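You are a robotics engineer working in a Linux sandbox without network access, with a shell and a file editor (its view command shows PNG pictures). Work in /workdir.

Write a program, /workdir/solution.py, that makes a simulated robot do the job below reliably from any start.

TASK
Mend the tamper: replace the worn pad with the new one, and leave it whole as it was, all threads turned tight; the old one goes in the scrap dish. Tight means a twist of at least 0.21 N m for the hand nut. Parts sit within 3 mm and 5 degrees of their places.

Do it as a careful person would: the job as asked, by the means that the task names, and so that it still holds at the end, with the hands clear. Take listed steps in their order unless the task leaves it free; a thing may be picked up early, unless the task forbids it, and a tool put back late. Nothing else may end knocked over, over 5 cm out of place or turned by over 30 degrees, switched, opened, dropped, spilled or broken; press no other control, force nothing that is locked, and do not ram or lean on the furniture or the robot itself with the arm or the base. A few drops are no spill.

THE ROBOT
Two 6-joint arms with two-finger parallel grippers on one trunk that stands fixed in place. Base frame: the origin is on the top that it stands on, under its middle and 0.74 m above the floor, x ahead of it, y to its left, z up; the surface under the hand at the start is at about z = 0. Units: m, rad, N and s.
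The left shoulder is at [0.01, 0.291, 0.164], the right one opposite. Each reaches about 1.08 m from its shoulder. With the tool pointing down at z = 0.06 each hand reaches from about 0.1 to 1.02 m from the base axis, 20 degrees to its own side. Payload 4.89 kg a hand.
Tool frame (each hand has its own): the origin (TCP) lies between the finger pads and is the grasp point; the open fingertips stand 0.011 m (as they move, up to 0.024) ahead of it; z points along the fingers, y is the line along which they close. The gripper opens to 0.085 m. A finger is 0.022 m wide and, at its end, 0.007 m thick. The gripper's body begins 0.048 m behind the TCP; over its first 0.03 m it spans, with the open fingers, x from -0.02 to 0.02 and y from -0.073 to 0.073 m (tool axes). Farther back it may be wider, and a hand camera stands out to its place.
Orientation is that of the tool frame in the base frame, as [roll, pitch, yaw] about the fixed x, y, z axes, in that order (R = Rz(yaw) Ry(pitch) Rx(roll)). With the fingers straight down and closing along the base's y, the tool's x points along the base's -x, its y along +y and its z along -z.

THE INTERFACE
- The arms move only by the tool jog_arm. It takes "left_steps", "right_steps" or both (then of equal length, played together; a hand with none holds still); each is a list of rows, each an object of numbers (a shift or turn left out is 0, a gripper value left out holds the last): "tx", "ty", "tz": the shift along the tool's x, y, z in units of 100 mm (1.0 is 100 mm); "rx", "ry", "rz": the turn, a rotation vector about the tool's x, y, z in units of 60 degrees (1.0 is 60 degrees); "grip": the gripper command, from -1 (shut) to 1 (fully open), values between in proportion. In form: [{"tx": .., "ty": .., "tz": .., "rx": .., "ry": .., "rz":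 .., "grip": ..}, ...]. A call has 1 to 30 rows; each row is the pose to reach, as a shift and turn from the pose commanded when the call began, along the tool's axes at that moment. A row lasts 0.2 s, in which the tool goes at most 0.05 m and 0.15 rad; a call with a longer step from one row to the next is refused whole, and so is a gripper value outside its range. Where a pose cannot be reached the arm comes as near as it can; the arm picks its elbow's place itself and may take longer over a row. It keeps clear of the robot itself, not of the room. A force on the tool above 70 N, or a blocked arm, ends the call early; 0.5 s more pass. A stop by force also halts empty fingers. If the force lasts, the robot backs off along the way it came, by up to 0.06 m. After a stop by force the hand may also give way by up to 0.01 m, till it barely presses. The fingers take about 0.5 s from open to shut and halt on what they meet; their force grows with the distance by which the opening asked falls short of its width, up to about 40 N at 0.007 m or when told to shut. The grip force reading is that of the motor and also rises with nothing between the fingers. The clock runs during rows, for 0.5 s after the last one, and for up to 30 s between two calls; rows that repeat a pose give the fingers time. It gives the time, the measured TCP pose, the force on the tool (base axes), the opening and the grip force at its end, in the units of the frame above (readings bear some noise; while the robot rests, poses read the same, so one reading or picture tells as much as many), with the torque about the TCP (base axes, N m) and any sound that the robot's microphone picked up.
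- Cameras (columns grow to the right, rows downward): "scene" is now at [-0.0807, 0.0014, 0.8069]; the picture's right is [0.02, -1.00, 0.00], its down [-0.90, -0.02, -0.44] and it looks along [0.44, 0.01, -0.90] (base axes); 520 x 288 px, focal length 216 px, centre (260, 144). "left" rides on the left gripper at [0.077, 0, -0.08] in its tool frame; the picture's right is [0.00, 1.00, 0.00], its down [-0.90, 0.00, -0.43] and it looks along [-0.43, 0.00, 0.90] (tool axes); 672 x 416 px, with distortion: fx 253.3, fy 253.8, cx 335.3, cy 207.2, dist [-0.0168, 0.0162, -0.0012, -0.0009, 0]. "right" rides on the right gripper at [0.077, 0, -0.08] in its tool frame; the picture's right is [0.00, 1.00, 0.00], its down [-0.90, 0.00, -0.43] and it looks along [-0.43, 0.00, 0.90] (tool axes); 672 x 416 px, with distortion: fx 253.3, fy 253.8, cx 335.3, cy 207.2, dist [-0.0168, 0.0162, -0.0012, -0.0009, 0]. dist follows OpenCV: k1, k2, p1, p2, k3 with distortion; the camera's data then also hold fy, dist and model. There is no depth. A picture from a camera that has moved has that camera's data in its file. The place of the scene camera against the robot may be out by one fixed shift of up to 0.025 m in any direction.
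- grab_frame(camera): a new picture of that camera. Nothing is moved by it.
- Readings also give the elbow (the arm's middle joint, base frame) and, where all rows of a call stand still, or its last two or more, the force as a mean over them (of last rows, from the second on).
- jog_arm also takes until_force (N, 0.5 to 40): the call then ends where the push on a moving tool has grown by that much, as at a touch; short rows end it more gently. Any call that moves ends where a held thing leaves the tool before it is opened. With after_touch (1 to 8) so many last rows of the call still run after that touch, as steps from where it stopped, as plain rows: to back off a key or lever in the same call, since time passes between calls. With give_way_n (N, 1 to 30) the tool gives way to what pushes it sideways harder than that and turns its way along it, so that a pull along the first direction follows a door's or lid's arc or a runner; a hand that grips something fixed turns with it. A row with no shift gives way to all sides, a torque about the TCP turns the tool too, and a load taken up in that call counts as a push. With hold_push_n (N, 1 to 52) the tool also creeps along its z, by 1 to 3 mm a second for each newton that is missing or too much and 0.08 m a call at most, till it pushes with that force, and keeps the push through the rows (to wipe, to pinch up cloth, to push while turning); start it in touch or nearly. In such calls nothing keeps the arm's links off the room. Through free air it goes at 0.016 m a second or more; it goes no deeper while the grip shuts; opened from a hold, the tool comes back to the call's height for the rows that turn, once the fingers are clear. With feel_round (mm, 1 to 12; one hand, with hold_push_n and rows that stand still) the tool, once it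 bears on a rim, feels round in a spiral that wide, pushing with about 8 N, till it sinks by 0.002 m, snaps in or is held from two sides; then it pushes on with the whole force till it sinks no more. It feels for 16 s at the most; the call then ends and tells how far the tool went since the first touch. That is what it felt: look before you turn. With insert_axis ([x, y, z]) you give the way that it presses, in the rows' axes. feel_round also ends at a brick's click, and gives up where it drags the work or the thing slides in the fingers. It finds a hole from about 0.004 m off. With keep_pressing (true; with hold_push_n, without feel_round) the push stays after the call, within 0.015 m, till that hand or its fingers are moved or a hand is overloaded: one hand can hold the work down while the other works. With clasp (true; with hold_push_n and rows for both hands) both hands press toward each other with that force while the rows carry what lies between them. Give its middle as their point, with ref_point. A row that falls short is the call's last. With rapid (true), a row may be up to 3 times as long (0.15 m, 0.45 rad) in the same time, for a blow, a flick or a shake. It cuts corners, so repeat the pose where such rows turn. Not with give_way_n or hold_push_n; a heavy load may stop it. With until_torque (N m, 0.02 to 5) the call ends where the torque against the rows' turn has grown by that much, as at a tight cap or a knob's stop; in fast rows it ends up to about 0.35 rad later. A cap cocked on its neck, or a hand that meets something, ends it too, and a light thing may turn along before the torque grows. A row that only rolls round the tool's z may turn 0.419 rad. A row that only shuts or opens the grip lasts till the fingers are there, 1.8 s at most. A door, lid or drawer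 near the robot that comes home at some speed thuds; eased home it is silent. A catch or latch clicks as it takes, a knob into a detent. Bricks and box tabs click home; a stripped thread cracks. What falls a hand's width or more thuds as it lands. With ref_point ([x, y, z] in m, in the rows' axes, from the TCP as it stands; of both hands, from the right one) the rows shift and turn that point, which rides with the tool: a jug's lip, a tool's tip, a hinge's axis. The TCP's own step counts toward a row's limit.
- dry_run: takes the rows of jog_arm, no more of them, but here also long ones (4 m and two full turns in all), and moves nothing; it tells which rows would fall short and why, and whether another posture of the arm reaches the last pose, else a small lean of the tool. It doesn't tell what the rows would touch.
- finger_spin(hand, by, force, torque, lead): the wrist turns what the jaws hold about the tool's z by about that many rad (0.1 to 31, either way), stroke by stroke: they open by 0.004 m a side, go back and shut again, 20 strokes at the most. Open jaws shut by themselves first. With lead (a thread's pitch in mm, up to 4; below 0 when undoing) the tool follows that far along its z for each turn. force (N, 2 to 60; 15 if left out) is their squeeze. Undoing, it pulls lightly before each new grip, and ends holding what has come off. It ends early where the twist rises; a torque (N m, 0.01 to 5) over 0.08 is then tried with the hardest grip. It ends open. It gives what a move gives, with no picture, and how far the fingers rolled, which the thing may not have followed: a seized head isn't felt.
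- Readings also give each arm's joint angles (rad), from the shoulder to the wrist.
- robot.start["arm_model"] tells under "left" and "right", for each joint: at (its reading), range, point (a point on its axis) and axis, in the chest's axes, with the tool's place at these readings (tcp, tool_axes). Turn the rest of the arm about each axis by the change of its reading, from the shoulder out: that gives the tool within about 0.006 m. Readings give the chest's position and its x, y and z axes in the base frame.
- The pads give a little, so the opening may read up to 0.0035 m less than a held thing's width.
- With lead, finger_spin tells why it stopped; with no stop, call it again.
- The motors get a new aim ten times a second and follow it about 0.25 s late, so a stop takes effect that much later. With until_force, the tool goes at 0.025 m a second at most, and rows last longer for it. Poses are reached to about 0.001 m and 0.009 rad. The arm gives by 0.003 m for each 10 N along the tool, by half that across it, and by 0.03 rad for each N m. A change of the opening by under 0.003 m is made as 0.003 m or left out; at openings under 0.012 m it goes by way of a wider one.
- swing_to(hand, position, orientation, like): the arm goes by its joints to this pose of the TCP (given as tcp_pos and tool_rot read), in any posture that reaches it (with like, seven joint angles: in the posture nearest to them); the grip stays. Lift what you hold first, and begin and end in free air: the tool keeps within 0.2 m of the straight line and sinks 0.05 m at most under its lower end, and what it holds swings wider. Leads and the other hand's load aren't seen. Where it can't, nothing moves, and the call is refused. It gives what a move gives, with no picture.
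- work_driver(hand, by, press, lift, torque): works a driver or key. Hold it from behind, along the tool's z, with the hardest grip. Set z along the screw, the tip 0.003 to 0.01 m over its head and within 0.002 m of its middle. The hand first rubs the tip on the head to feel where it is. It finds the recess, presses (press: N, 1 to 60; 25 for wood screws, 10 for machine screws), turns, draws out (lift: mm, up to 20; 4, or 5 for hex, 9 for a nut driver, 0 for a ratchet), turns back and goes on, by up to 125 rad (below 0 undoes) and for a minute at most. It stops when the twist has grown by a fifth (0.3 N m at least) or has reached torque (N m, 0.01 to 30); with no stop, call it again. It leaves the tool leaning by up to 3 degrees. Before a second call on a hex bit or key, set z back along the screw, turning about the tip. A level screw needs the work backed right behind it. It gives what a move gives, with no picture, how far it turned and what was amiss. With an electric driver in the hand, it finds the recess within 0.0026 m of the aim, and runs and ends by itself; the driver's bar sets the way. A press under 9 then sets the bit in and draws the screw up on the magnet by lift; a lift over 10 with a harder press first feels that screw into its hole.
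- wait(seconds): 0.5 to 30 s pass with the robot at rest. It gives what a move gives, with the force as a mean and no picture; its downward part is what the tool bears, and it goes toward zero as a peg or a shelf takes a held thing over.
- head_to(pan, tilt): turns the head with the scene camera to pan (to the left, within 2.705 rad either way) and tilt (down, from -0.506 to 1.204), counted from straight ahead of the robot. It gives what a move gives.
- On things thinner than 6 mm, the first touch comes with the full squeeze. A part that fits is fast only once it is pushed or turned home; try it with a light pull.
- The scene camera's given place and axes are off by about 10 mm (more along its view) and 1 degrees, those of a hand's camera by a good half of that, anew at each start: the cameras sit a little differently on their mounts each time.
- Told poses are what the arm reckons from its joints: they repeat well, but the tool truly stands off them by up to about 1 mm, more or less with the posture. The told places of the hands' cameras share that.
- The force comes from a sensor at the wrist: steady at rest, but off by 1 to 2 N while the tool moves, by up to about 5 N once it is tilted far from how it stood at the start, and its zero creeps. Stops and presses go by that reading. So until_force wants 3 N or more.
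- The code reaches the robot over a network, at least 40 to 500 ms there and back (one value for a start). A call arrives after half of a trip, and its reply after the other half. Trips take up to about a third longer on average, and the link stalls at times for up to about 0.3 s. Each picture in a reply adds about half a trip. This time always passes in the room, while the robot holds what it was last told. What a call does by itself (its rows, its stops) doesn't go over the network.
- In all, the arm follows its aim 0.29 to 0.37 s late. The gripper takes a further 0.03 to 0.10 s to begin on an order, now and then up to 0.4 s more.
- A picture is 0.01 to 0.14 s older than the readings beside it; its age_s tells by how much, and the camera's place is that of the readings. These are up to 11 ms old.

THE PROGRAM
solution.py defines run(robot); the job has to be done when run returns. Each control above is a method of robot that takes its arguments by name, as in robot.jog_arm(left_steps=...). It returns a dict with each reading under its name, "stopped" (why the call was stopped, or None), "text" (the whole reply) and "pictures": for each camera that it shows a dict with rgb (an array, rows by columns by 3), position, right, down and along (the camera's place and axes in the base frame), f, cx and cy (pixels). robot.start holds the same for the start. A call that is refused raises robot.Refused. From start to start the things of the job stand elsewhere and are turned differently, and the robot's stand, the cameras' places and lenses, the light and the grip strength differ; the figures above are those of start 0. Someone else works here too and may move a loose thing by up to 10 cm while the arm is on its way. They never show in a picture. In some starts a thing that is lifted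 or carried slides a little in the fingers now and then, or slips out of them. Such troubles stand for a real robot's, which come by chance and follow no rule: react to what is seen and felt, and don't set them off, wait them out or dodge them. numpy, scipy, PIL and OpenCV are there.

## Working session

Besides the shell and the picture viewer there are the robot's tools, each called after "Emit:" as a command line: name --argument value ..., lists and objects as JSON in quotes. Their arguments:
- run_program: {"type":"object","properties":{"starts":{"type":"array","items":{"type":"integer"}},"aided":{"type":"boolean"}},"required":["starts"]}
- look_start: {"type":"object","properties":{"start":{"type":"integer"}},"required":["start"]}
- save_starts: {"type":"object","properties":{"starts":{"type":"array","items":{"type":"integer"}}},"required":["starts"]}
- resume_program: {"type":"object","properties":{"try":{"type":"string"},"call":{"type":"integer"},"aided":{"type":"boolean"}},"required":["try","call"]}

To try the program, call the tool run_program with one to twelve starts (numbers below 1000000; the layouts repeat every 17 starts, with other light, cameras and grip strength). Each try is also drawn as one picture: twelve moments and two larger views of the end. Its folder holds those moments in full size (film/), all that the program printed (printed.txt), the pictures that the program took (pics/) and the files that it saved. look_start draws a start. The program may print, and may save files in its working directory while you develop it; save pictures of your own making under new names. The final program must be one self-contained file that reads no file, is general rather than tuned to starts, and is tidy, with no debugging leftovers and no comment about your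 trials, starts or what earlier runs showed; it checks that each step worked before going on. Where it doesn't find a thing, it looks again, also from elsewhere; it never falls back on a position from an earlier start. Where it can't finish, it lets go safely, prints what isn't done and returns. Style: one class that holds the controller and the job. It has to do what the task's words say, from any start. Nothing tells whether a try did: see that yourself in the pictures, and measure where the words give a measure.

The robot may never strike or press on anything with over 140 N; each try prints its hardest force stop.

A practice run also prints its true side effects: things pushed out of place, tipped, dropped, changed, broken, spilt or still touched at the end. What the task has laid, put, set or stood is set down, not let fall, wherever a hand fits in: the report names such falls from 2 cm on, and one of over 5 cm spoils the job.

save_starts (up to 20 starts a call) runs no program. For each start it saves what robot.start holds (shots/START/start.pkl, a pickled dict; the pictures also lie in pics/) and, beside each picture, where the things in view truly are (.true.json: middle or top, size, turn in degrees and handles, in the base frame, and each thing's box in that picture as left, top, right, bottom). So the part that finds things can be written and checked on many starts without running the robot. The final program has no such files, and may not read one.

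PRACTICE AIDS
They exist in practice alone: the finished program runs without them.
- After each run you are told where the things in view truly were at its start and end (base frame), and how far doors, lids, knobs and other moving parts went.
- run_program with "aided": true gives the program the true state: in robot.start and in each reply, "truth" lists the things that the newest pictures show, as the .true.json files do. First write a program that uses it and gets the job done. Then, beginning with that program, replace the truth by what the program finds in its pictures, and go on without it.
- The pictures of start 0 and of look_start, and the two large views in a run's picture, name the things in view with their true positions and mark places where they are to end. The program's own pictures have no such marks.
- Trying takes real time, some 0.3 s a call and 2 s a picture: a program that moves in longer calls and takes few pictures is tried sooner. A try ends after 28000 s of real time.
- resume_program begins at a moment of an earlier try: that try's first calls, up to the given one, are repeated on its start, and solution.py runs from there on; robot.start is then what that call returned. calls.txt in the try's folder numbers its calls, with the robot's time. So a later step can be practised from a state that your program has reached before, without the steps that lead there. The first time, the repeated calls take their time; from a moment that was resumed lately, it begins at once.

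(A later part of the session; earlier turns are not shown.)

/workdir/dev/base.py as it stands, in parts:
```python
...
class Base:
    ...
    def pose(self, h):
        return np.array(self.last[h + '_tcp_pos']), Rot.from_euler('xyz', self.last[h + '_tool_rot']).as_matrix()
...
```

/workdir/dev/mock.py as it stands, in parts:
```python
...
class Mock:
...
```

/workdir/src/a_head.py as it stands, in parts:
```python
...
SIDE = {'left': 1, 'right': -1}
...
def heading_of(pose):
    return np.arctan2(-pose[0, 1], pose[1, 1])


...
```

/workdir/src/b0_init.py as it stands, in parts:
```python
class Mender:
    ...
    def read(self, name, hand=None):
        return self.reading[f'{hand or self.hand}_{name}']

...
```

```bash
cd /workdir && cat src/e_job.py
```

```text
    # Handling parts

    @staticmethod
    def lifted(part, pose):
        """The tool pose that holds a part clear above where it is gripped or set down with this pose."""
        if (pose @ frame(z=PINCH))[2, 3] < part.pinch + 0.01:
            return raised(pose, 0.06)
        return raised(pose, to=STUD_TOP + 0.018 + part.pinch + PINCH)

    def close_in(self, base, hover):
        """Measure a thing from here and again from the tool pose hover, which goes with the thing.

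        Gives how far the thing is from where it was thought to be; or None, if it had to be found anew.
        """
        before = base.pose
        views = [self.look()]
        if self.refine(base, views) >= base.good_fit:
            self.move(base.pose @ inv(before) @ hover)
            views.append(self.look())
            self.refine(base, views, 0.002)
            if self.agreement(self.with_nuts(base), views[1:], unseen=1) >= base.good_fit:
                return base.pose @ inv(before)
        self.find(base, [] if base.width else views[-1:])
        return None

    def grip_options(self, part, target):
        """Grips (hand, tool pose) that let a part be put on the target; after those, any that let it be laid down."""
        gap = part.width + PLAY
        options = [(cost, hand, pose) for cost, pose in self.grips(part) for hand in SIDE]
        if self.threaded(part):
            yield from self.ranked(self.for_turning(options, -1), gap, part)
            return
        grips = self.ranked(options, gap, part)
        for aim in [None] if target is None or askew(part) else [target, None]:
            places = np.array([pose for _, pose in self.places(part, aim)]).reshape(-1, 4, 4)
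            for hand, pose in grips:
                if len(places) and self.clearance(hand, places @ inv(part.pose) @ pose, gap, part).max() > 0.001:
                    yield hand, pose

    def reach_for(self, part, target):
        """Go above a part, measure where it is, and lower the open fingers round it."""
        for _ in range(3):
            base = part if part.on_tamper is None else self.tamper
            plan = self.approach((hand, [raised(pose, to=LOOK_HEIGHT), pose])
                                 for hand, pose in self.grip_options(part, target))
            if plan is None:
                self.find(base)
                continue
            grip = inv(part.pose) @ plan[1]
            self.set_gap(part.width + PLAY)
            if self.close_in(base, self.lifted(part, plan[1])) is not None:
                break
        else:
            raise RuntimeError(f'no way to grip the {part.name}')
        pose = part.pose @ grip
        self.settle(self.lifted(part, pose))
        if self.rise(pose[2, 3] - self.height(), 0.01, until_force=8):
            part.on_tamper = None
            raise RuntimeError(f'the fingers met something on their way to the {part.name}')
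        self.grasp = inv(grip)
        self.grasp[[X, Z], 3] += (inv(self.tool()) @ pose)[[X, Z], 3]

    def clasp(self, part):
        self.set_gap(0)
        if abs(self.read('finger_gap') - part.width) > 0.003:
            part.on_tamper = None
            raise RuntimeError(f'the fingers did not close on the {part.name}')

    def lift(self, part):
        """Take the gripped part straight up and off whatever it is on. One that sticks is left on the tamper."""
        self.held, part.on_tamper = part, None
        if self.rise(self.lifted(part, self.tool())[2, 3] - self.height(), 0.01, until_force=15):
            self.lose()
            raise RuntimeError(f'the {part.name} sticks')

    def let_go(self, part):
        """Open the fingers and draw them up, clear of the part."""
        self.held = None
        self.set_gap(part.width + PLAY)
        self.rise(self.lifted(part, self.tool())[2, 3] - self.height())

    def lower(self, height):
        """Go straight down, gently, till the held part touches. Tells whether it did so above this tool height."""
        while self.height() > height + 0.002:
            way = max(height - self.height(), -0.055)
            if self.rise(way, 0.002, until_force=5):
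                return True
            if way > -0.055:
                break
        return False

    def outlooks(self, part, pose, target):
        """Ways in from above to a tool pose that sets the part down, such that the camera sees the target."""
        high, near = raised(pose, to=LOOK_HEIGHT), self.lifted(part, pose)
        if target is None:
            return [[near, pose]]
        if part.round:
            return [[high, near, pose]]
        return [[high @ frame(0.03, aside), raised(near, 0.03) @ frame(0.0, aside), near, pose] for aside in (0.1, -0.1)]

    def carry_to(self, target):
        """Carry the held part to its place on the target, if any. Gives the tool poses above that place and in it."""
        part = self.held
        for _ in range(3):
            options = [(cost, self.hand, pose @ inv(self.grasp)) for cost, pose in self.places(part, target)]
            if target is self.tamper and part.name == 'hand nut':
                options = self.for_turning(options, 1)
            plan = self.approach((hand, way) for hand, pose in self.ranked(options, part.width + PLAY)
                                 for way in self.outlooks(part, pose, target))
            if plan is None:
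                break
            change = np.eye(4) if target is None else self.close_in(target, plan[1])
            if change is not None:
                return change @ plan[-2:]
        raise RuntimeError(f'no way to set the {part.name} down')

    def lay_down(self, target=None):
        """Set the held part down in the dish or on the table."""
        part = self.held
        _, pose = self.carry_to(target)
        self.move(raised(pose, 0.02))
        self.lower(pose[2, 3] - 0.014)
        if self.height() > pose[2, 3] + 0.009:
            self.bare[norm(PLAN - part.pose[:2, 3], axis=2) < 0.03] = False
            raise RuntimeError(f'the {part.name} met something on its way down')
        part.pose = pose @ self.grasp
        self.let_go(part)

    def press_home(self, height):
        """Lower the held part till it bears with the tool at this height, feeling for the way where it catches."""
        for _ in range(5):
            if not self.lower(height - 0.007):
                break
            caught = self.height()
            if caught < height + SLIDE:
                return
            self.jog([{}] * 3, hold_push_n=10, feel_round=4, insert_axis=list(map(float, -self.tool()[2, :3])))
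            if self.height() > caught - 0.0015:
                break
        raise RuntimeError(f'the {self.held.name} does not go home')

    def put_on(self):
        """Put the held part in its place on the tamper; a nut is screwed on and tightened."""
        part = self.held
        above, pose = self.carry_to(self.tamper)
        self.settle(above)
        if part.name == 'hand nut':
            self.screw_on(part, pose)
        else:
            self.press_home(pose[2, 3])
        self.seat(part, part.home)
        self.let_go(part)

    # Threads

    @staticmethod
    def threaded(part):
        return part.name == 'hand nut' and part.on_tamper is not None

    def wrist(self):
        return self.arm(self.hand, self.tool()[None]).roll[0]

    def holds_fast(self):
        """Whether the gripped nut stays down under a light pull."""
        before = self.height()
        self.rise(0.003)
        return self.height() < before + 0.001

    def regrip(self, nut, wrist):
        """Open the fingers, bring the wrist back to this roll and the tool to the nut's height, and grip again."""
        self.held = None
        self.set_gap(nut.width + 0.01)
        self.roll(wrist - self.wrist(), round(self.height() - nut.pose[2, 3] - nut.pinch - PINCH, 3))
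        self.clasp(nut)

    def turn(self, angle, step=0.41, **guard):
        """Turn the gripped nut clockwise, following its thread. Tells whether the guard stopped it."""
        return self.roll(angle, angle * LEAD, step, **guard)

    def unscrew(self, nut):
        """Undo the gripped nut, stroke by stroke, till it is off its thread."""
        first, stroke = self.wrist(), self.stroke(self.hand, self.tool(), -1)
        for _ in range(int(2 * THREAD_LENGTH / LEAD / stroke)):
            self.turn(-stroke)
            if not self.holds_fast():
                return
            self.seat(nut, raised(nut.home, min((nut.on_tamper - nut.home)[2, 3] + stroke * LEAD, THREAD_LENGTH)))
            self.regrip(nut, first)
        raise RuntimeError('the hand nut does not come off')

    def screw_on(self, nut, pose):
        """Start the held nut on its thread, run it down to where the tool has this pose, and tighten it."""
        first, stroke = self.wrist(), self.stroke(self.hand, pose, 1)
        for _ in range(3):
            self.press_home(pose[2, 3] + THREAD_LENGTH + 0.001)
            self.turn(stroke)
            if self.holds_fast():
                break
            self.roll(-stroke, 0)
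        else:
            raise RuntimeError('the hand nut does not catch its thread')
        left, snug = THREAD_LENGTH, False
        for _ in range(int(1.6 * THREAD_LENGTH / LEAD / stroke) + 3):
            left -= (self.wrist() - first) * LEAD
            self.seat(nut, raised(nut.home, max(left, 0.0005)))
            self.regrip(nut, first)
            if snug and left < 0.002:
                return self.tighten(nut, first)
            snug = self.turn(stroke, 0.41 if left > (stroke + PI) * LEAD else 0.15, until_torque=SNUG)
        raise RuntimeError('the hand nut does not run down its thread')

    def tighten(self, nut, first):
        """Turn the snug nut slowly till the twist has stopped it twice; four times, if it has hardly turned."""
        stops = turned = 0
        for _ in range(10):
            stops += self.turn(1.1, 0.04, until_torque=TIGHT)
            turned += self.wrist() - first
            if stops >= (2 if turned > 0.35 else 4):
                return
            self.regrip(nut, first)
        raise RuntimeError('the hand nut does not get tight')

    # The job

    def calibrate(self, overview):
        """Find how the working hand's camera really sits, from views of the tamper in many poses."""
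        views = [overview]
        for along, height in ((0.0, 0.3), (0.06, 0.19), (-0.06, 0.19)):
            x, y, _ = carry(self.tamper.pose, np.array([[along, 0, 0]]))[0]
            poses = [tool_pose(x, y, height, heading_of(self.tamper.pose) + turn) for turn in TURNS[::3]]
            while poses:
                pose = poses.pop(np.abs(self.arm(self.hand, np.array(poses)).roll - self.wrist()).argmin())
                if self.approach([(self.hand, [pose])]):
                    views.append(self.look())
                    if 3 <= len(views) <= 6:
                        self.refine(self.tamper, views, 0.075 / len(views), calibrate=True)
        if len(views) < 6 or self.refine(self.tamper, views, calibrate=True) < 0.55:
            raise RuntimeError(f'the {self.hand} camera could not be calibrated')
        self.calibrated.add(self.hand)
        for view in views:
            view.calibrated = True
        return views

    def survey(self):
        """Park the arms, calibrate both cameras and find the things of the job."""
        self.calibrated.clear()
        overviews, views = [], []
        self.switch_to('right')
        self.switch_to('left')
        for hand, station in zip(SIDE, STATIONS):
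            self.mount[hand] = np.eye(4)
            if not self.approach([(hand, [tool_pose(*station, 0.38, PI, 0.45)])]):
                raise RuntimeError(f'the {hand} hand cannot get over the table')
            overviews.append(self.look())
            if not self.calibrated:
                self.find(self.tamper, overviews)
                self.switch_to(hand)
            views += self.calibrate(overviews[-1])
            if self.leaflet.pose is None:
                self.find(self.leaflet, views)
        self.refine(self.leaflet, views, 0.01)
        for item in (self.dish, self.new_pad):
            self.find(item, overviews)
        self.map_table(overviews)
        for bar in (self.top_bar, self.guide_bar):
            for _, pose in self.spots(bar, bar.pose)[:1]:
                self.reserved[bar.name] = Record(solids=bar.solids, pose=pose)

    def worn_pad(self):
        """Tell the worn pad, which is brown, from the others."""
        for view in chain(self.lookouts(self.tamper), self.overviews(self.tamper)):
            browns = []
            for pad in self.pads:
                points = carry(pad.pose, drum(0.03, 0, 0).corners + 0.0187 * UP)
                colours = colours_at(view, project(view, points)[None])[0][self.in_sight(view, points)]
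                browns.append(np.median(colours @ (1, 0, -1) / colours.sum(1)) if len(colours) > 20 else 0)
            if sum(brown > 0.2 for brown in browns) == 1:
                worn = self.pads[np.argmax(browns)]
                worn.name, worn.solids[0].colour = 'worn pad', YELLOW
                return worn
        raise RuntimeError('the worn pad cannot be told from the others')

    def check_dish(self, pad):
        """Make sure that the dish is still round the pad that was just set down."""
        view = self.look()
        if self.refine(self.dish, [view]) < self.dish.good_fit:
            self.find(self.dish, [view])
        if (np.abs(inv(self.dish.pose) @ pad.pose)[:2, 3] > self.dish.solids[0].half[:2] - 0.02).any():
            raise RuntimeError('the worn pad is not in the dish')

    def bring(self, part, target):
        """Bring a part onto the tamper, into the dish or (with no target) onto the table."""
        self.reach_for(part, target)
        crooked = askew(part)
        self.clasp(part)
        if self.threaded(part):
            self.unscrew(part)
        self.lift(part)
        if target is not self.tamper:
            self.lay_down(target)
        elif crooked:
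            raise RuntimeError(f'the {part.name} has to be stood on the table first')
        else:
            self.put_on()
        if target is self.dish:
            self.check_dish(part)

    def recover(self):
        """Get clear of the work, and lay down what the hand still holds."""
        if self.held:
            self.lift(self.held)
            self.lay_down()
        else:
            self.set_gap(max(self.read('finger_gap'), 0.04))
            self.rise(max(0.17 - self.height(), 0), 0.01, until_force=30)

    def persist(self, step, *arguments):
        """Carry a step out, through any setbacks."""
        for _ in range(TRIES):
            try:
                if self.setback:
                    self.recover()
                self.setback = None
                return step(*arguments)
            except (RuntimeError, self.robot.Refused) as setback:
                self.setback = setback
        raise RuntimeError(self.setback)

    def withdraw(self):
        """Set down what is still held, right where it is if need be, and take the hand out of the way."""
        try:
            self.persist(self.park)
        except RuntimeError:
            if self.held:
                self.lower(0.02)
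                self.let_go(self.held)
                self.park()

    def mend(self):
        stack = [*self.nuts, self.top_bar, *self.spacers, self.guide_bar]
        todo = ['take the tamper apart', 'put the worn pad in the scrap dish', 'fit the new pad', 'build the tamper up']
        try:
            self.persist(self.survey)
            for part in stack:
                self.persist(self.bring, part, None)
            todo.pop(0)
            worn = self.persist(self.worn_pad)
            self.persist(self.bring, worn, self.dish)
            todo.pop(0)
            self.new_pad.home = worn.home
            self.persist(self.bring, self.new_pad, self.tamper)
            todo.pop(0)
            for part in reversed(stack):
                self.persist(self.bring, part, self.tamper)
            print('The tamper is mended.')
        except RuntimeError as reason:
            print(f'Stopped: {reason}. Not done: {", ".join(todo)}.')
        try:
            self.withdraw()
        except (RuntimeError, self.robot.Refused) as reason:
            print(f'The hand could not be drawn back: {reason}.')


def run(robot):
    Mender(robot).mend()
```

```bash
cd /workdir && cat dev/mock.py dev/tail.py dev/trace.py dev/build.py dev/rv.py dev/ed.py
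```

```text
"""offline mock of the robot: kinematic, with a ray-cast picture. python3 dev/mock.py LAYOUT [seed] [trouble]"""
import sys,pickle,time,copy,os,traceback
os.environ['OMP_NUM_THREADS']='1'; os.environ['OPENBLAS_NUM_THREADS']='1'
sys.path.insert(0,'/workdir/dev')
import build
open('/tmp/sol_%d.py'%os.getpid(),'w').write(build.source())
exec(compile(build.source(),'/tmp/sol_%d.py'%os.getpid(),'exec'))
cv2.setNumThreads(1)
LAY=pickle.load(open('/workdir/dev/layouts.pkl','rb'))
TABLE=np.array([125,125,128.])
PAINT={'tamper':[(35,35,40),(40,80,160),(150,150,155)],'hand nut':[(200,40,40)]*2+[(110,110,115)],'spacer':[(200,165,50)]+[(40,30,10)],
 'pad':[(215,212,205),(100,98,92),(170,168,160)],'worn pad':[(120,80,35),(70,45,20),(130,85,35)],'top bar':[(195,195,200),(110,110,114),(40,40,40)],
 'guide bar':[(215,180,50),(60,55,50)],'scrap dish':[(190,45,40)],'leaflet':[(205,198,180)],'robot':[(35,35,40)]}
PAINT['new pad']=PAINT['pad']
REST={'hand nut':[.77,PI/2,PI],'spacer':[PI/2]}
class Mock:
    class Refused(Exception): pass
    def __init__(s,k,seed=0,trouble=''):
        s.rng=np.random.default_rng(seed*100+k); s.trouble=trouble
        s.start=pickle.load(open('/workdir/shots/%d/start.pkl'%k,'rb'))
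        s.w=w=Mender(s); g=lambda n:[t for t in LAY[k] if t['name']==n]
        tp=lambda t:frame(*t['centre'][:2],yaw=np.radians(t['yaw']))
        w.put(w.tamper,tp(g('setting plate')[0])); w.leaflet.pose=tp(g('tamper leaflet')[0])
        w.new_pad.pose=tp([t for t in g('pad') if t['centre'][2]<.04][0])
        w.dish.pose=tp(g('scrap dish')[0]) if g('scrap dish') else frame(.3,-.25)
        w.pads[2].name='worn pad'; w.new_pad.home=w.pads[2].home
        for n in w.nuts: n.turns=0.
        s.tool={h:w.tool(h) for h in SIDE}; s.gap={h:.085 for h in SIDE}; s.held={h:None for h in SIDE}; s.grasp={}; s.force=0.
        s.mount={h:frame(*s.rng.normal(0,.005,3),*s.rng.normal(0,.007,3)) for h in SIDE}
        s.t=0.; s.calls=0; s.pics=0; s.notes=[]; s.rays={}; s.frames=[]
    def note(s,*a):
        m=' '.join(map(str,a))
        if not s.notes or s.notes[-1]!=m: s.notes.append(m); print('   [mock %.0f]'%s.t,m,flush=True)
    def reply(s,stopped=None):
        r=dict(stopped=stopped,text='',time_s=s.t,pictures={})
        for h in SIDE:
            r[h+'_tcp_pos']=list(np.round(s.tool[h][:3,3],4)); r[h+'_tool_rot']=list(np.round(Rotation.from_matrix(s.tool[h][:3,:3]).as_euler('xyz'),3))
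            if getattr(s.held[h],'turns',9)<6.5: r[h+'_tcp_pos'][2]=round(s.held[h].pose[2,3]+s.z0,4)
            r[h+'_finger_gap']=s.gap[h]; r[h+'_wrist_force']=[0,0,s.force]; r[h+'_ft_torque']=[0,0,0]; r[h+'_finger_force']=0
        return r
    def reachable(s,h,a,b):
        A=s.w.arm(h,np.array([a,b])); wrist=b[:3,3]-.242*b[:3,2]
        return abs(A.roll[1])<3.054 and abs(A.roll[1]-A.roll[0])<PI and norm((wrist-s.w.shoulder[h])[:2])>.19
    def poses(s,h,rows):
        if not 1<=len(rows)<=30: raise s.Refused('1 to 30 rows')
        out=[]
        for r in rows:
            d=np.eye(4); d[:3,3]=[r.get(k,0)/10 for k in('tx','ty','tz')]; d[:3,:3]=Rotation.from_rotvec([r.get(k,0)*PI/3 for k in('rx','ry','rz')]).as_matrix()
            p=s.tool[h]@d; e=np.round(Rotation.from_matrix(p[:3,:3]).as_euler('xyz')*360/PI)*PI/360
            out.append(frame(*np.round(p[:3,3],3),*e))
        return out
    def dry_run(s,left_steps=None,right_steps=None):
        h='left' if left_steps else 'right'; P=[s.tool[h]]+s.poses(h,left_steps or right_steps); s.t+=.3
        return dict(text='every row is in reach' if all(s.reachable(h,a,b) for a,b in zip(P,P[1:])) else 'row would fall short')
    def support(s,p):
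        """lowest z of the part's origin where it is now"""
        w=s.w; loc=inv(w.tamper.pose)@p.pose
        if p.pose[2,2]<.95: return resting(p,np.arccos(p.pose[2,2]))[2,3] if p.round else 0,None
        homes=[q.home for q in w.parts if q.home is not None and q.name.split()[-1]==p.name.split()[-1] and (q is p or q.on_tamper is None)]
        for hm in homes:
            ends=np.array([[0,0,0.]]) if p.round else np.array([[-.135,0,0],[.135,0,0]])
            off=min(norm((carry(loc,ends*sg)-carry(hm,ends))[:,:2],axis=1).max() for sg in(1,-1))
            if off<.0022: return hm[2,3]+(.008 if 'nut' in p.name else 0),hm
            if off<.012: return (.022 if 'pad' in p.name else STUD_TOP),None
        d=inv(w.dish.pose)@p.pose
        if abs(d[0,3])<.06 and abs(d[1,3])<.045: return .004,None
        return 0.,None
    def release(s,h,slip=False):
        p=s.held[h]; s.held[h]=None
        if getattr(p,'turns',9)<6.5: return
        z,hm=s.support(p); fall=p.pose[2,3]-z
        if fall>.02: s.note('FALL' if not slip else 'slip',p.name,round(fall,3))
        if hm is not None: p.on_tamper=raised(hm,z-hm[2,3]); s.w.put(s.w.tamper,s.w.tamper.pose); return
        if slip:
            tilt=s.rng.choice(REST.get(p.name,[0])) if s.rng.random()<.4 else 0; O=[t for t in s.w.known() if t is not p]; hd=heading_of(p.pose)
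            pts=np.vstack([carry(so.pose,so.corners) for so in p.solids if so.filled]+[np.array([[x,y,0] for x in np.linspace(-1,1,61) for y in(-1,-.5,0,.5,1)])*(p.solids[0].half*[1,1,0] if not p.round else .005)])
            def drop(P):
                z=np.arange(.13,-.002,-.0005); c=carry(P,pts); c=c[None]+z[:,None,None]*UP; ok=(np.minimum(distance(c,O),c[...,2])>-1e-6).all(1); return z[max(np.append(ok,False).argmin()-1,0)]
            for _ in range(200):
                base=frame(*(s.tool[h][:2,3]+s.rng.normal(0,.01+_*.001,2)),yaw=hd+s.rng.normal(0,.1 if not p.round else 3))
                if p.round:
                    P=base@resting(p,tilt); z=drop(P); p.pose=raised(P,0)*1; p.pose[2,3]+=max(z,0)
                    if z<.001 or all(distance(np.array([[base[0,3]+dx,base[1,3]+dy,z-.001]]),O)[0]<0 for dx,dy in((.006,0),(-.006,0),(0,.006),(0,-.006))): break
                else:
                    c=[base@resting(p,t) for t in np.linspace(-.4,.4,17)]; c=[frame(z=max(drop(P),0))@P for P in c]; p.pose=min(c,key=lambda P:P[2,3])
                    if p.pose[2,3]<.065 or _>5: break
            s.note('lands',np.round(p.pose[:3,3],3),round(p.pose[2,2],2)); return
        if z>.01: s.note('LEFT ON TOP',p.name)
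        rest=min([resting(p,t) for t in [0]+REST.get(p.name,[])],key=lambda r:abs(r[2,2]-p.pose[2,2])); hd=heading_of(p.pose) if abs(rest[2,2])>.95 else np.arctan2(p.pose[1,2],p.pose[0,2])
        if rest[2,2]<.95: p.pose=frame(*(p.pose@p.solids[0].pose)[:3,3])
        p.pose=frame(*p.pose[:2,3],z if rest[2,2]>.95 else 0,yaw=hd)@rest
    def grip(s,h,gap):
        p=s.held[h]
        if p is not None:
            if gap>p.width: s.release(h); s.gap[h]=gap
            return
        for p in s.w.parts:
            loc=inv(s.tool[h])@p.pose; c=carry(loc,p.pinch*UP[None])[0]
            if not p.round: c[0]=0 if abs(c[0])<.14 else 1
            if gap<p.width<s.gap[h]+.001 and abs(c[0])<.011 and abs(c[1])<(s.gap[h]-p.width)/2+.002 and -.012<c[2]<.026:
                s.gap[h]=p.width; s.held[h]=p
                if getattr(p,'turns',9)>=6.5: loc=frame(y=-c[1])@loc; p.on_tamper=None
                s.grasp[h]=loc; s.z0=s.tool[h][2,3]-p.pose[2,3]; return
        s.gap[h]=gap
    def jog_arm(s,left_steps=None,right_steps=None,until_force=None,until_torque=None,hold_push_n=None,feel_round=None,insert_axis=None,**kw):
        h='left' if left_steps else 'right'; rows=left_steps or right_steps; P=s.poses(h,rows); s.calls+=1; s.t+=.8; w=s.w
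        prev=np.zeros(6)
        for a,b,r in zip([s.tool[h]]+P,P,rows):
            d=inv(a)@b; rv=Rotation.from_matrix(d[:3,:3]).as_rotvec()
            if norm(d[:3,3])>.0505 or norm(rv)>(.43 if norm(rv[:2])<.02 else .152): raise s.Refused('step too long %.3f %.3f'%(norm(d[:3,3]),norm(rv)))
        if feel_round and s.held[h] is not None:
            p=s.held[h]; s.t+=5; keep=p.pose
            for dx,dy in sorted(product(range(-4,5),repeat=2),key=norm):
                p.pose=frame(dx/1000,dy/1000)@keep
                if s.support(p)[1] is not None: s.tool[h]=frame(dx/1000,dy/1000,-.003)@s.tool[h]; s.note('felt',dx,dy); break
            p.pose=s.tool[h]@s.grasp[h]; return s.reply('felt')
        for b,r in zip(P,rows):
            a=s.tool[h]; s.t+=.2
            if not s.reachable(h,a,b): s.note('FELL SHORT'); break
            if 'grip' in r: s.grip(h,(r['grip']+1)*.0425); s.t+=.5
            p=s.held[h]; s.tool[h]=b; s.force=0.
            if p is not None:
                turn=heading_of(inv(a)@b)
                if 'nut' in p.name and p.turns>=6.5 and turn>.01:
                    z,hm=s.support(p)
                    if hm is not None and p.pose[2,3]<z+.0015: p.turns=6.499; p.home=hm; s.z0=a[2,3]-z
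                if getattr(p,'turns',9)<6.5:
                    p.turns=max(p.turns-turn/2/PI,-.08); p.on_tamper=raised(p.home,max(p.turns,0)*.00125); w.put(w.tamper,w.tamper.pose)
                    s.force=-2750*(b[2,3]-s.z0-p.pose[2,3])
                    if abs(s.force)>25: s.note('NUT FORCE',round(s.force))
                    if p.turns>=6.5: p.on_tamper=None; s.grasp[h]=inv(b)@p.pose
                    if until_force and abs(s.force)>until_force: return s.reply('force')
                    if until_torque and turn>0 and (.04-p.turns)*5>until_torque: return s.reply('torque')
                    continue
                p.pose=b@s.grasp[h]; z,hm=s.support(p)
                if p.pose[2,3]<z-.0012 and a[2,3]>b[2,3]:
                    s.pressed=True
                    s.tool[h]=raised(b,z-.001-p.pose[2,3]); p.pose=s.tool[h]@s.grasp[h]; s.force=5.
                    if not until_force: s.note('PRESSED',p.name)
                    return s.reply('force')
                if p.pose[2,3]>z+.01 and not np.allclose(a,b):
                    if 's' in s.trouble and s.rng.random()<.004: s.release(h,True); s.gap[h]=0.; p=None
                    elif 'l' in s.trouble and s.rng.random()<.004:
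                        s.grasp[h]=frame(z=PINCH)@frame(s.rng.normal(0,.003),0,abs(s.rng.normal(0,.003)),pitch=s.rng.normal(0,.06))@frame(z=-PINCH)@s.grasp[h]; s.note('slide',p.name)
            elif 'm' in s.trouble and s.rng.random()<.01 and b[2,3]>.18:
                q=min([q for q in w.parts+[w.dish] if q.on_tamper is None and q.name!='worn pad'],key=lambda q:norm(q.pose[:2,3]-b[:2,3])); keep=q.pose
                if q is not w.dish or w.pads[2].on_tamper is not None:
                  for _ in range(50):
                    an=s.rng.random()*7; q.pose=frame(*(s.rng.uniform(.03,.1)*np.array([np.cos(an),np.sin(an)])))@keep@frame(yaw=s.rng.normal(0,.2)*(keep[2,2]>.95)); bl=load_balls(q)
                    if (distance(carry(q.pose,bl[:,:3]),[t for t in w.known() if t is not q])-bl[:,3]).min()>.01: s.note('moved',q.name,np.round(q.pose[:2,3]-keep[:2,3],3)); break
                  else: q.pose=keep
            B=gripper_balls(s.gap[h]); C=carry(b,B[:,:3]); R=B[:,3]; A=w.arm(h,b[None])
            for t in w.known():
                if t is p: continue
                d=(distance(C,[t])-R).min()
                if t is not w.body: d=min(d,(distance(A.centres[0],[t])-A.radii).min())
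                if p is not None and (t.on_tamper is None and t not in(w.tamper,w.dish) or norm((inv(w.tamper.pose)@p.pose)[1,3])>.004 and t is not w.dish):
                    L=load_balls(p); d=min(d,(distance(carry(p.pose,L[:,:3]),[t])-L[:,3]).min())
                if d<-.003:
                    s.note('HIT',t.name)
                    if until_force: return s.reply('force')
        return s.reply()
    def grab_frame(s,camera):
        h=camera; pic=dict(s.start['pictures'][h]); told=s.tool[h]@inv(s.w.camera_to_tool[h]); s.t+=.4; s.pics+=1
        pic.update(position=told[:3,3],right=told[:3,0],down=told[:3,1],along=told[:3,2])
        cam=told@s.mount[h]; H,W=pic['rgb'].shape[:2]; K=np.array([[pic['f'],0,pic['cx']],[0,pic['fy'],pic['cy']],[0,0,1]]); S=2
        if h not in s.rays:
            u=(np.stack(np.meshgrid(np.arange(W*S),np.arange(H*S)),-1)+.5)/S-.5
            s.rays[h]=np.dstack([cv2.undistortPoints(u.reshape(-1,1,2),K,np.array(pic['dist'],float)).reshape(H*S,W*S,2),np.ones((H*S,W*S))]).astype(np.float32)
        D=s.rays[h]@cam[:3,:3].T.astype(np.float32); o=cam[:3,3]
        with np.errstate(all='ignore'):
            zb=np.where(D[...,2]<-1e-3,-o[2]/D[...,2],9).astype(np.float32); im=np.empty(D.shape,np.float32); im[:]=TABLE
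            im[(o[1]+zb*D[...,1]<-.55)|(o[0]+zb*D[...,0]>.85)]=(170,120,60)
            view=Record(told=told,mount=s.mount[h],dist=pic['dist'],focal=(pic['f'],pic['fy']),centre=(pic['cx'],pic['cy']))
            g=s.gap[h]; tip=.024-.013*(g/.085)**2.2
            F=Record(name='robot',pose=s.tool[h],solids=[box(.021,.007,tip-.04,tip,at=frame(y=sd*(g/2+.0035))) for sd in(-1,1)]+[box(.022,.02,tip-.08,tip-.036,at=frame(y=sd*(g/2+.016))) for sd in(-1,1)])
            for t in s.w.known()+[F]:
                for i,so in enumerate(t.solids):
                    col=PAINT[t.name][min(i,len(PAINT[t.name])-1)]
                    if t.name=='scrap dish' and i==0: continue
                    T=t.pose@so.pose; px=project(view,carry(T,so.corners))*S
                    if np.isnan(px).all(): continue
                    x0,y0,x1,y1=(0,0,W*S,H*S) if np.isnan(px).any() else (*(px.min(0)-8).clip(0,9999).astype(int),*(px.max(0)+8).clip(0,9999).astype(int))
                    d=D[y0:y1,x0:x1]@T[:3,:3].astype(np.float32)
                    if d.size==0: continue
                    q=(T[:3,:3].T@(o-T[:3,3])).astype(np.float32); hf=(so.half+[0,0,1e-4 if so.half[2]==0 else 3e-5 if so.half[2]<1e-4 else 0]).astype(np.float32)
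                    t1,t2=(-hf-q)/d,(hf-q)/d; lo,hi=np.minimum(t1,t2),np.maximum(t1,t2)
                    if so.round:
                        a=d[...,0]**2+d[...,1]**2; b=d[...,0]*q[0]+d[...,1]*q[1]; r=np.sqrt(b*b-a*(q[0]**2+q[1]**2-hf[0]**2))
                        n,f=np.maximum((-b-r)/a,lo[...,2]),np.minimum((-b+r)/a,hi[...,2])
                    else: n,f=np.maximum(np.maximum(lo[...,0],lo[...,1]),lo[...,2]),np.minimum(np.minimum(hi[...,0],hi[...,1]),hi[...,2])
                    m=(n<=f)&(n>0)&(n<zb[y0:y1,x0:x1]); zb[y0:y1,x0:x1][m]=n[m]; im[y0:y1,x0:x1][m]=col
        im=cv2.GaussianBlur(cv2.resize(im,(W,H),interpolation=cv2.INTER_AREA),(3,3),.6)
        pic['rgb']=(im+s.rng.normal(0,1.5,im.shape)).clip(0,255).astype(np.uint8); s.frames=s.frames[-5:]+[pic['rgb']]
        r=s.reply(); r['pictures']={h:pic}; return r
    def verdict(s):
        w=s.w; bad=[p.name for p in w.parts if p.name!='worn pad' and p.on_tamper is None]+['loose nut' for n in w.nuts if n.turns>0]
        if norm((inv(w.dish.pose)@w.pads[2].pose)[:2,3])>.06: bad.append('worn not in dish')
        return bad+[n for n in s.notes if n[:2].isupper()]
if __name__=='__main__':
    exec(open('/workdir/dev/trace.py').read())
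    for k in sys.argv[1].split(','):
        t0=time.time(); m=Mock(int(k),int(sys.argv[2]) if len(sys.argv)>2 else 0,sys.argv[3] if len(sys.argv)>3 else '')
        log=open('/tmp/mock_%s.log'%k,'w'); M=traced(m,log)
        try: M.mend()
        except Exception: traceback.print_exc(limit=-4)
        print('LAYOUT',k,m.verdict() or 'OK','sim %.0f s, %d calls, %d pics, real %.0f s'%(m.t,m.calls,m.pics,time.time()-t0),'setbacks',M.setbacks,flush=True)
        from PIL import Image
        Image.fromarray(np.vstack([np.hstack(m.frames[:2]),np.hstack(m.frames[2:4]),np.hstack(m.frames[4:6])])[::-1,::-1]).save('/workdir/v/mock.png')
import pickle, traceback


class Tap:
    """Practice only: passes calls on to the robot and keeps a record."""
    def __init__(self, robot):
        self.robot, self.start, self.Refused = robot, robot.start, robot.Refused
        self.n = 0; self.raw = open('raw.txt', 'w'); self.truth = None; self.picture = None
    def __getattr__(self, name):
        def call(**kw):
            self.n += 1
            try:
                r = getattr(self.robot, name)(**kw)
            except self.Refused as e:
                print(self.n, name, 'REFUSED', e, file=self.raw, flush=True); raise
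            h = 'left' if 'left_steps' in kw or kw.get('camera') == 'left' else 'right'
            rows = kw.get(h + '_steps', [{}])
            opts = {k: v for k, v in kw.items() if 'steps' not in k}
            text = r.get('text', '')
            extra = text[:400] if 'fall short' in text or 'feel_round' in kw or any(w in text for w in ('thud', 'crack', 'click', 'ound')) else ''
            print(self.n, r.get('time_s'), name, h, len(rows), {k: round(v, 3) for k, v in rows[-1].items() if abs(v) > 5e-4}, opts or '',
                  *[r.get(f'{h}_{k}', '') for k in ('tcp_pos', 'tool_rot', 'wrist_force', 'ft_torque', 'finger_gap', 'finger_force')],
                  r.get('stopped') or '', extra.replace('\n', ' | '), file=self.raw, flush=True)
            if name == 'grab_frame': self.truth, self.picture = r.get('truth'), r['pictures'][kw['camera']]
            return r
        return call


def run(robot):
    tap = Tap(robot); log = open('log.txt', 'w'); store = open('views.pkl', 'wb')
    m = traced(tap, log); look, bring = m.look, m.bring; count = [0]
    def state(): return {k: v for k, v in vars(m).items() if k not in ('robot', 'look', 'bring', 'view', 'bare', 'reading')}
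    def look_():
        v = look()
        pickle.dump(dict(n=tap.n, picture=tap.picture, truth=tap.truth, state=state(), reading={k: x for k, x in m.reading.items() if k != 'pictures'}), store); store.flush()
        off = []
        for t in tap.truth or []:
            own = [p for p in m.known() if p.name.split()[-1] == t['name'].split()[-1].replace('plate', 'tamper') and 'centre' in t]
            if not own: continue
            def mid(p):
                c = np.vstack([carry(s.pose, s.corners) for s in p.solids]); return carry(p.pose, (c.min(0) + c.max(0))[None] / 2)[0]
            p = min(own, key=lambda p: norm(mid(p) - t['centre'])); d = (np.array(t['centre']) - mid(p)) * 1000
            if p is m.held or norm(d) > 3 or t['tilt'] > 1:
                off.append('%s%s d(%.1f %.1f %.1f) y%.1f t%s' % ('*' * (p is m.held), p.name, *d, 0 if p.round else (t['yaw'] - np.degrees(heading_of(p.pose)) + 90) % 180 - 90, t['tilt']))
        m.say('LOOK', count[0], 'call', tap.n, '; '.join(off)); count[0] += 1
        return v
    def bring_(*a):
        m.say('CALL', tap.n)
        pickle.dump(dict(state(), bare=m.bare), open('state_%d.pkl' % tap.n, 'wb'))
        return bring(*a)
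    m.look, m.bring = look_, bring_
    try:
        m.mend()
    except Exception:
        traceback.print_exc(file=log); log.flush(); print('CRASH', traceback.format_exc()[-200:])
    print('t=%.0f' % m.reading['time_s'], len(m.setbacks), 'setbacks')
def traced(robot, log):
    """A Mender that writes its steps to a log."""
    def short(a):
        if isinstance(a, Record): return getattr(a, 'name', 'view')
        if isinstance(a, np.ndarray) and a.shape == (4, 4):
            return '<%.4f %.4f %.4f h%.1f t%.1f>' % (*a[:3, 3], np.degrees(heading_of(a)), np.degrees(np.arccos(min(abs(a[2, 2]), 1))))
        if isinstance(a, (float, np.floating)): return '%.4g' % a
        if isinstance(a, (list, tuple)): return '[%d]' % len(a) if len(a) > 2 else '[%s]' % ' '.join(map(short, a))
        return str(a)[:24]
    class Traced(Mender):
        depth = 0
        setbacks = []
        def say(self, *a): print('%6.1f' % self.reading['time_s'], ' ' * self.depth + ' '.join(map(str, a)), file=log, flush=True)
    def wrap(name):
        inner = getattr(Mender, name)
        brief = name in ('refine', 'recognise', 'in_reach', 'holds_fast', 'roll', 'rise', 'set_gap', 'settle', 'move', 'agreement')
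        def method(self, *a, **kw):
            head = '%s(%s)' % (name, ', '.join([*map(short, a), *('%s=%s' % (k, short(v)) for k, v in kw.items())]))
            quiet = getattr(self, 'quiet', False)
            if not brief and not quiet: self.say(head)
            self.depth += 1; self.quiet = quiet or brief
            try:
                out = inner(self, *a, **kw)
            except Exception as e:
                if not hasattr(e, 'seen'):
                    e.seen = True; self.say('!!', head, repr(e)); self.setbacks.append('%.0f %s' % (self.reading['time_s'], str(e)[:70]))
                raise
            finally:
                self.depth -= 1; self.quiet = quiet
            if quiet: return out
            if name in ('refine', 'recognise', 'find'): self.say(head, '->', short(out), short(a[0].pose))
            elif name in ('roll', 'rise', 'set_gap', 'settle', 'move', 'approach', 'holds_fast'):
                self.say(head if brief else '..', '->', short(out), self.hand, short(self.tool()) if self.hand else '', *(('F', self.read('wrist_force'), 'T', self.read('ft_torque')[2], 'g', self.read('finger_gap')) if self.hand else ()))
            elif brief: self.say(head, '->', short(out))
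            return out
        setattr(Traced, name, method)
    for name in ('survey calibrate find refine recognise approach in_reach park bring pick reach_for lift carry_to lay_down put_on press_home unscrew screw_on '
                 'holds_fast roll rise set_gap settle move recover withdraw worn_pad check_dish tighten').split():
        if hasattr(Mender, name): wrap(name)
    Traced.setbacks = []
    return Traced(robot)
import sys
parts=['a_head','b0_init','b_vision','c_plan','d_move','e_job']
def source(): return ''.join(open(f'/workdir/src/{p}.py').read() for p in parts)
if __name__=='__main__':
    s=source()
    for extra in sys.argv[1:]: s+='\n\n'+open(f'/workdir/dev/{extra}.py').read()
    compile(s,'solution.py','exec'); open('/workdir/solution.py','w').write(s); print(len(source().split('\n')),'lines')
"""replay of recorded views: rv.load('011_start17') -> list of (record, Mender with the state then, view)"""
import sys,os
os.environ['OMP_NUM_THREADS']='1'; os.environ['OPENBLAS_NUM_THREADS']='1'
exec(open('/workdir/dev/vt.py').read())
def records(run):
    f=open('/workdir/runs/%s/views.pkl'%run,'rb')
    while True:
        try: yield pickle.load(f)
        except EOFError: return
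def restore(r,k):
    m=V(k); fresh=dict(vars(m)); st=r['state']
    for key in('mount','grey','calibrated','camera_to_tool','hand','grasp'): setattr(m,key,st[key])
    old=[st['tamper'],st['dish'],st['leaflet'],*st['parts']]
    for a,b in zip([m.tamper,m.dish,m.leaflet,*m.parts],old):
        a.pose,a.home,a.on_tamper=b.pose,b.home,b.on_tamper
        if b is st['held']: m.held=a
        if b.name=='worn pad': a.name=b.name; a.solids[0].colour=YELLOW
    m.reading=r['reading']; m.robot.s=r['picture']
    return m,m.look()
def edit(path, pairs):
    s=open(path).read()
    for a,b in pairs:
        assert s.count(a)==1,(path,s.count(a),a)
        s=s.replace(a,b)
    open(path,'w').write(s)
```

```bash
cd /workdir && (python3 dev/mock.py 13 & python3 dev/mock.py 10; wait) 2>&1 | cut -c1-400; head -70 /tmp/mock_13.log | cut -c1-200
```

```text
Stopped: no way to set the guide bar down. Not done: build the tamper up.
LAYOUT 10 ['guide bar', 'spacer', 'spacer', 'top bar', 'hand nut', 'hand nut', 'loose nut', 'loose nut'] sim 729 s, 313 calls, 64 pics, real 28 s setbacks ['538 no way to set the guide bar down', '563 no way to set the guide bar down', '588 no way to set the guide bar down', '613 no way to set the guide bar down', '638 no way to set the guide bar down', '663 no way to set the guide bar down', '688
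Stopped: the left camera could not be calibrated. Not done: take the tamper apart, put the worn pad in the scrap dish, fit the new pad, build the tamper up.
LAYOUT 13 ['new pad', 'worn not in dish'] sim 517 s, 138 calls, 104 pics, real 49 s setbacks ['63 the left camera could not be calibrated', '127 the left camera could not be calibrated', '190 the left camera could not be calibrated', '254 the left camera could not be calibrated', '318 the left camera could not be calibrated', '382 the left camera could not be calibrated', '446 the left camera coul
   0.0 survey()
   0.0  park()
   3.4  park()
   6.6  approach([[left [<0.4200 0.2000 0.3800 h-0.0 t25.8>]]])
   6.6   in_reach([12]) -> True
  10.3  .. -> [<0.4200 0.2000 0.3800 h-0.0 t25.8>] left <0.4200 0.2000 0.3800 h0.0 t26.0> F [0, 0, 0.0] T 0 g 0.085
  10.3  find(tamper, [view])
  10.3   recognise(tamper, [view]) -> True <0.2126 0.0465 0.0000 h-86.8 t0.0>
  10.3  find(tamper, [view]) -> None <0.2126 0.0465 0.0000 h-86.8 t0.0>
  10.3  calibrate(view)
  10.3   approach([[left [<0.2126 0.0465 0.3000 h3.2 t0.0>]]])
  10.3    in_reach([7]) -> True
  13.4   .. -> [<0.2126 0.0465 0.3000 h3.2 t0.0>] left <0.2130 0.0470 0.3000 h3.0 t0.0> F [0, 0, 0.0] T 0 g 0.085
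  13.4   approach([[left [<0.2126 0.0465 0.3000 h-86.8 t0.0>]]])
  13.4    in_reach([13]) -> True
  17.7   .. -> [<0.2126 0.0465 0.3000 h-86.8 t0.0>] left <0.2130 0.0470 0.3000 h-87.0 t0.0> F [0, 0, 0.0] T 0 g 0.085
  17.7   refine(tamper, [3], 0.025, calibrate=True) -> 0.4433 <0.2264 0.0326 0.0000 h-86.6 t0.0>
  17.7   approach([[left [<0.2126 0.0465 0.3000 h-176.8 t0.0>]]])
  17.7    in_reach([13]) -> True
  22.0   .. -> [<0.2126 0.0465 0.3000 h-176.8 t0.0>] left <0.2130 0.0470 0.3000 h-177.0 t0.0> F [0, 0, 0.0] T 0 g 0.085
  22.0   refine(tamper, [4], 0.01875, calibrate=True) -> 0.2947 <0.2234 0.0309 0.0000 h-86.6 t0.0>
  22.0   approach([[left [<0.2126 0.0465 0.3000 h93.2 t0.0>]]])
  22.0    in_reach([38]) -> True
  32.1   .. -> [<0.2126 0.0465 0.3000 h93.2 t0.0>] left <0.2130 0.0470 0.3000 h93.0 t0.0> F [0, 0, 0.0] T 0 g 0.085
  32.1   refine(tamper, [5], 0.015, calibrate=True) -> 0.2835 <0.2266 0.0328 0.0000 h-86.7 t0.0>
  32.1   approach([[left [<0.2301 -0.0270 0.1900 h93.3 t0.0>]]])
  32.1    in_reach([4]) -> True
  34.6   .. -> [<0.2301 -0.0270 0.1900 h93.3 t0.0>] left <0.2300 -0.0270 0.1900 h93.5 t0.0> F [0, 0, 0.0] T 0 g 0.085
  34.6   refine(tamper, [6], 0.0125, calibrate=True) -> 0.2781 <0.2254 0.0334 0.0000 h-86.9 t0.0>
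  34.6   approach([[left [<0.2301 -0.0270 0.1900 h3.3 t0.0>]]])
  34.6    in_reach([13]) -> True
  38.9   .. -> [<0.2301 -0.0270 0.1900 h3.3 t0.0>] left <0.2300 -0.0270 0.1900 h3.5 t0.0> F [0, 0, 0.0] T 0 g 0.085
  38.9   approach([[left [<0.2301 -0.0270 0.1900 h-86.7 t0.0>]]])
  38.9    in_reach([13]) -> True
  43.2   .. -> [<0.2301 -0.0270 0.1900 h-86.7 t0.0>] left <0.2300 -0.0270 0.1900 h-86.5 t0.0> F [0, 0, 0.0] T 0 g 0.085
  43.2   approach([[left [<0.2301 -0.0270 0.1900 h-176.7 t0.0>]]])
  43.2    in_reach([13]) -> True
  47.5   .. -> [<0.2301 -0.0270 0.1900 h-176.7 t0.0>] left <0.2300 -0.0270 0.1900 h-176.5 t0.0> F [0, 0, 0.0] T 0 g 0.085
  47.5   approach([[left [<0.2221 0.0933 0.1900 h-176.9 t0.0>]]])
  47.5    in_reach([4]) -> True
  50.0   .. -> [<0.2221 0.0933 0.1900 h-176.9 t0.0>] left <0.2220 0.0930 0.1900 h-177.0 t0.0> F [0, 0, 0.0] T 0 g 0.085
  50.0   approach([[left [<0.2221 0.0933 0.1900 h-86.9 t0.0>]]])
  50.0    in_reach([13]) -> True
  54.3   .. -> [<0.2221 0.0933 0.1900 h-86.9 t0.0>] left <0.2220 0.0930 0.1900 h-87.0 t0.0> F [0, 0, 0.0] T 0 g 0.085
  54.3   approach([[left [<0.2221 0.0933 0.1900 h3.1 t0.0>]]])
  54.3    in_reach([13]) -> True
  58.6   .. -> [<0.2221 0.0933 0.1900 h3.1 t0.0>] left <0.2220 0.0930 0.1900 h3.0 t0.0> F [0, 0, 0.0] T 0 g 0.085
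  58.6   approach([[left [<0.2221 0.0933 0.1900 h93.1 t0.0>]]])
  58.6    in_reach([13]) -> True
  62.9   .. -> [<0.2221 0.0933 0.1900 h93.1 t0.0>] left <0.2220 0.0930 0.1900 h93.0 t0.0> F [0, 0, 0.0] T 0 g 0.085
  62.9   refine(tamper, [13], calibrate=True) -> 0.3223 <0.2253 0.0335 0.0000 h-86.9 t0.0>
  62.9   !! calibrate(view) RuntimeError('the left camera could not be calibrated')
  62.9 recover()
  64.8  set_gap(0.085) -> None left <0.2220 0.0930 0.1900 h93.0 t0.0> F [0, 0, 0.0] T 0 g 0.085
  66.0  rise(0, 0.01, until_force=30) -> False left <0.2220 0.0930 0.1900 h93.0 t0.0> F [0, 0, 0.0] T 0 g 0.085
  66.0 survey()
  66.0  park()
  70.4  park()
  70.4  approach([[left [<0.4200 0.2000 0.3800 h-0.0 t25.8>]]])
  70.4   in_reach([12]) -> True
  74.1  .. -> [<0.4200 0.2000 0.3800 h-0.0 t25.8>] left <0.4200 0.2000 0.3800 h0.0 t26.0> F [0, 0, 0.0] T 0 g 0.085
  74.1  find(tamper, [view])
  74.1   recognise(tamper, [view]) -> True <0.2126 0.0465 0.0000 h-86.8 t0.0>
  74.1  find(tamper, [view]) -> None <0.2126 0.0465 0.0000 h-86.8 t0.0>
  74.1  calibrate(view)
  74.1   approach([[left [<0.2126 0.0465 0.3000 h3.2 t0.0>]]])
  74.1    in_reach([7]) -> True
  77.2   .. -> [<0.2126 0.0465 0.3000 h3.2 t0.0>] left <0.2130 0.0460 0.3000 h3.0 t0.0> F [0, 0, 0.0] T 0 g 0.085
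  77.2   approach([[left [<0.2126 0.0465 0.3000 h-86.8 t0.0>]]])
  77.2    in_reach([13]) -> True
```

```bash
cd /workdir && cat > /tmp/m13.py <<'E'
import sys
sys.argv=['x']
__name__='m'
exec(open('/workdir/dev/mock.py').read())
m=Mock(13,0)
print(m.w.tamper.pose[:3,3],np.degrees(heading_of(m.w.tamper.pose)))
for h in SIDE: print(h,m.mount[h][:3,3]*1000,np.degrees(Rotation.from_matrix(m.mount[h][:3,:3]).as_rotvec()))
E
python3 /tmp/m13.py; cat dev/t13.py; grep -n "calibrate=True" runs/011_start17/log.txt | head
```

```text
[0.197 0.059 0.   ] -87.0
left [  9.1337828  -15.39165955   4.79031988] [0.02721562 0.5287485  0.15453454]
right [ 9.13629314  0.1587188  -2.58114722] [ 0.2330315   0.1730142  -0.14346952]
exec(open('/workdir/dev/rv.py').read())
variant=sys.argv[1]; rng=np.random.default_rng(1)
for k in (17,18,20,22,23,24,25,26,27,29,30,32):
    R=[]
    for r in records('011_start%d'%k):
        if len(r['state']['calibrated'])==2: break
        R.append(r)
    tp=truthpose([t for t in R[0]['truth'] if 'plate' in t['name']][0]); out=[]
    for trial in range(3):
        m=V(k)
        for hand in SIDE:
            m.hand=hand; views=[]
            if trial: m.mount[hand][:]=frame(*rng.normal(0,.004,3),*rng.normal(0,.007,3))
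            for r in R:
                if r['state']['hand']==hand:
                    m.reading=r['reading']; m.robot.s=r['picture']; views.append(m.look())
            if m.tamper.pose is None and not m.recognise(m.tamper,views[0]): out.append('NOTFOUND'); break
            if variant=='a':
                for n in range(3,7): m.refine(m.tamper,views[:n],.075/n,calibrate=True)
            elif variant=='b':
                for s in (.03,.015): m.refine(m.tamper,views,s,calibrate=True)
            elif variant=='c':
                for n in (3,5,8): m.refine(m.tamper,views[:n],.075/n,calibrate=True)
            q=m.refine(m.tamper,views,calibrate=True)
            out.append('%.2f/%.1f'%(q,1000*norm(m.tamper.pose[:2,3]-tp[:2,3])))
        out.append('|')
    print(k,*out,flush=True)
17:  15.8   refine(tamper, [view view], 0.025, calibrate=True) -> 0.8653 <0.2673 0.0258 0.0000 h-120.1 t0.0>
22:  20.8   refine(tamper, [3], 0.01667, calibrate=True) -> 0.8674 <0.2680 0.0281 0.0000 h-119.8 t0.0>
27:  25.9   refine(tamper, [4], 0.0125, calibrate=True) -> 0.7949 <0.2680 0.0281 0.0000 h-119.8 t0.0>
35:  29.7   refine(tamper, [5], 0.01, calibrate=True) -> 0.7745 <0.2680 0.0280 0.0000 h-119.8 t0.0>
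40:  34.9   refine(tamper, [6], 0.008333, calibrate=True) -> 0.7792 <0.2679 0.0279 0.0000 h-119.8 t0.0>
63:  57.6   refine(tamper, [11], calibrate=True) -> 0.8075 <0.2682 0.0279 0.0000 h-119.8 t0.0>
77:  73.0   refine(tamper, [view view], 0.025, calibrate=True) -> 0.9673 <0.2690 0.0250 0.0000 h-120.1 t0.0>
82:  77.9   refine(tamper, [3], 0.01667, calibrate=True) -> 0.9062 <0.2681 0.0260 0.0000 h-120.0 t0.0>
92:  81.6   refine(tamper, [4], 0.0125, calibrate=True) -> 0.8538 <0.2680 0.0260 0.0000 h-120.1 t0.0>
97:  86.7   refine(tamper, [5], 0.01, calibrate=True) -> 0.8689 <0.2682 0.0260 0.0000 h-120.0 t0.0>
```

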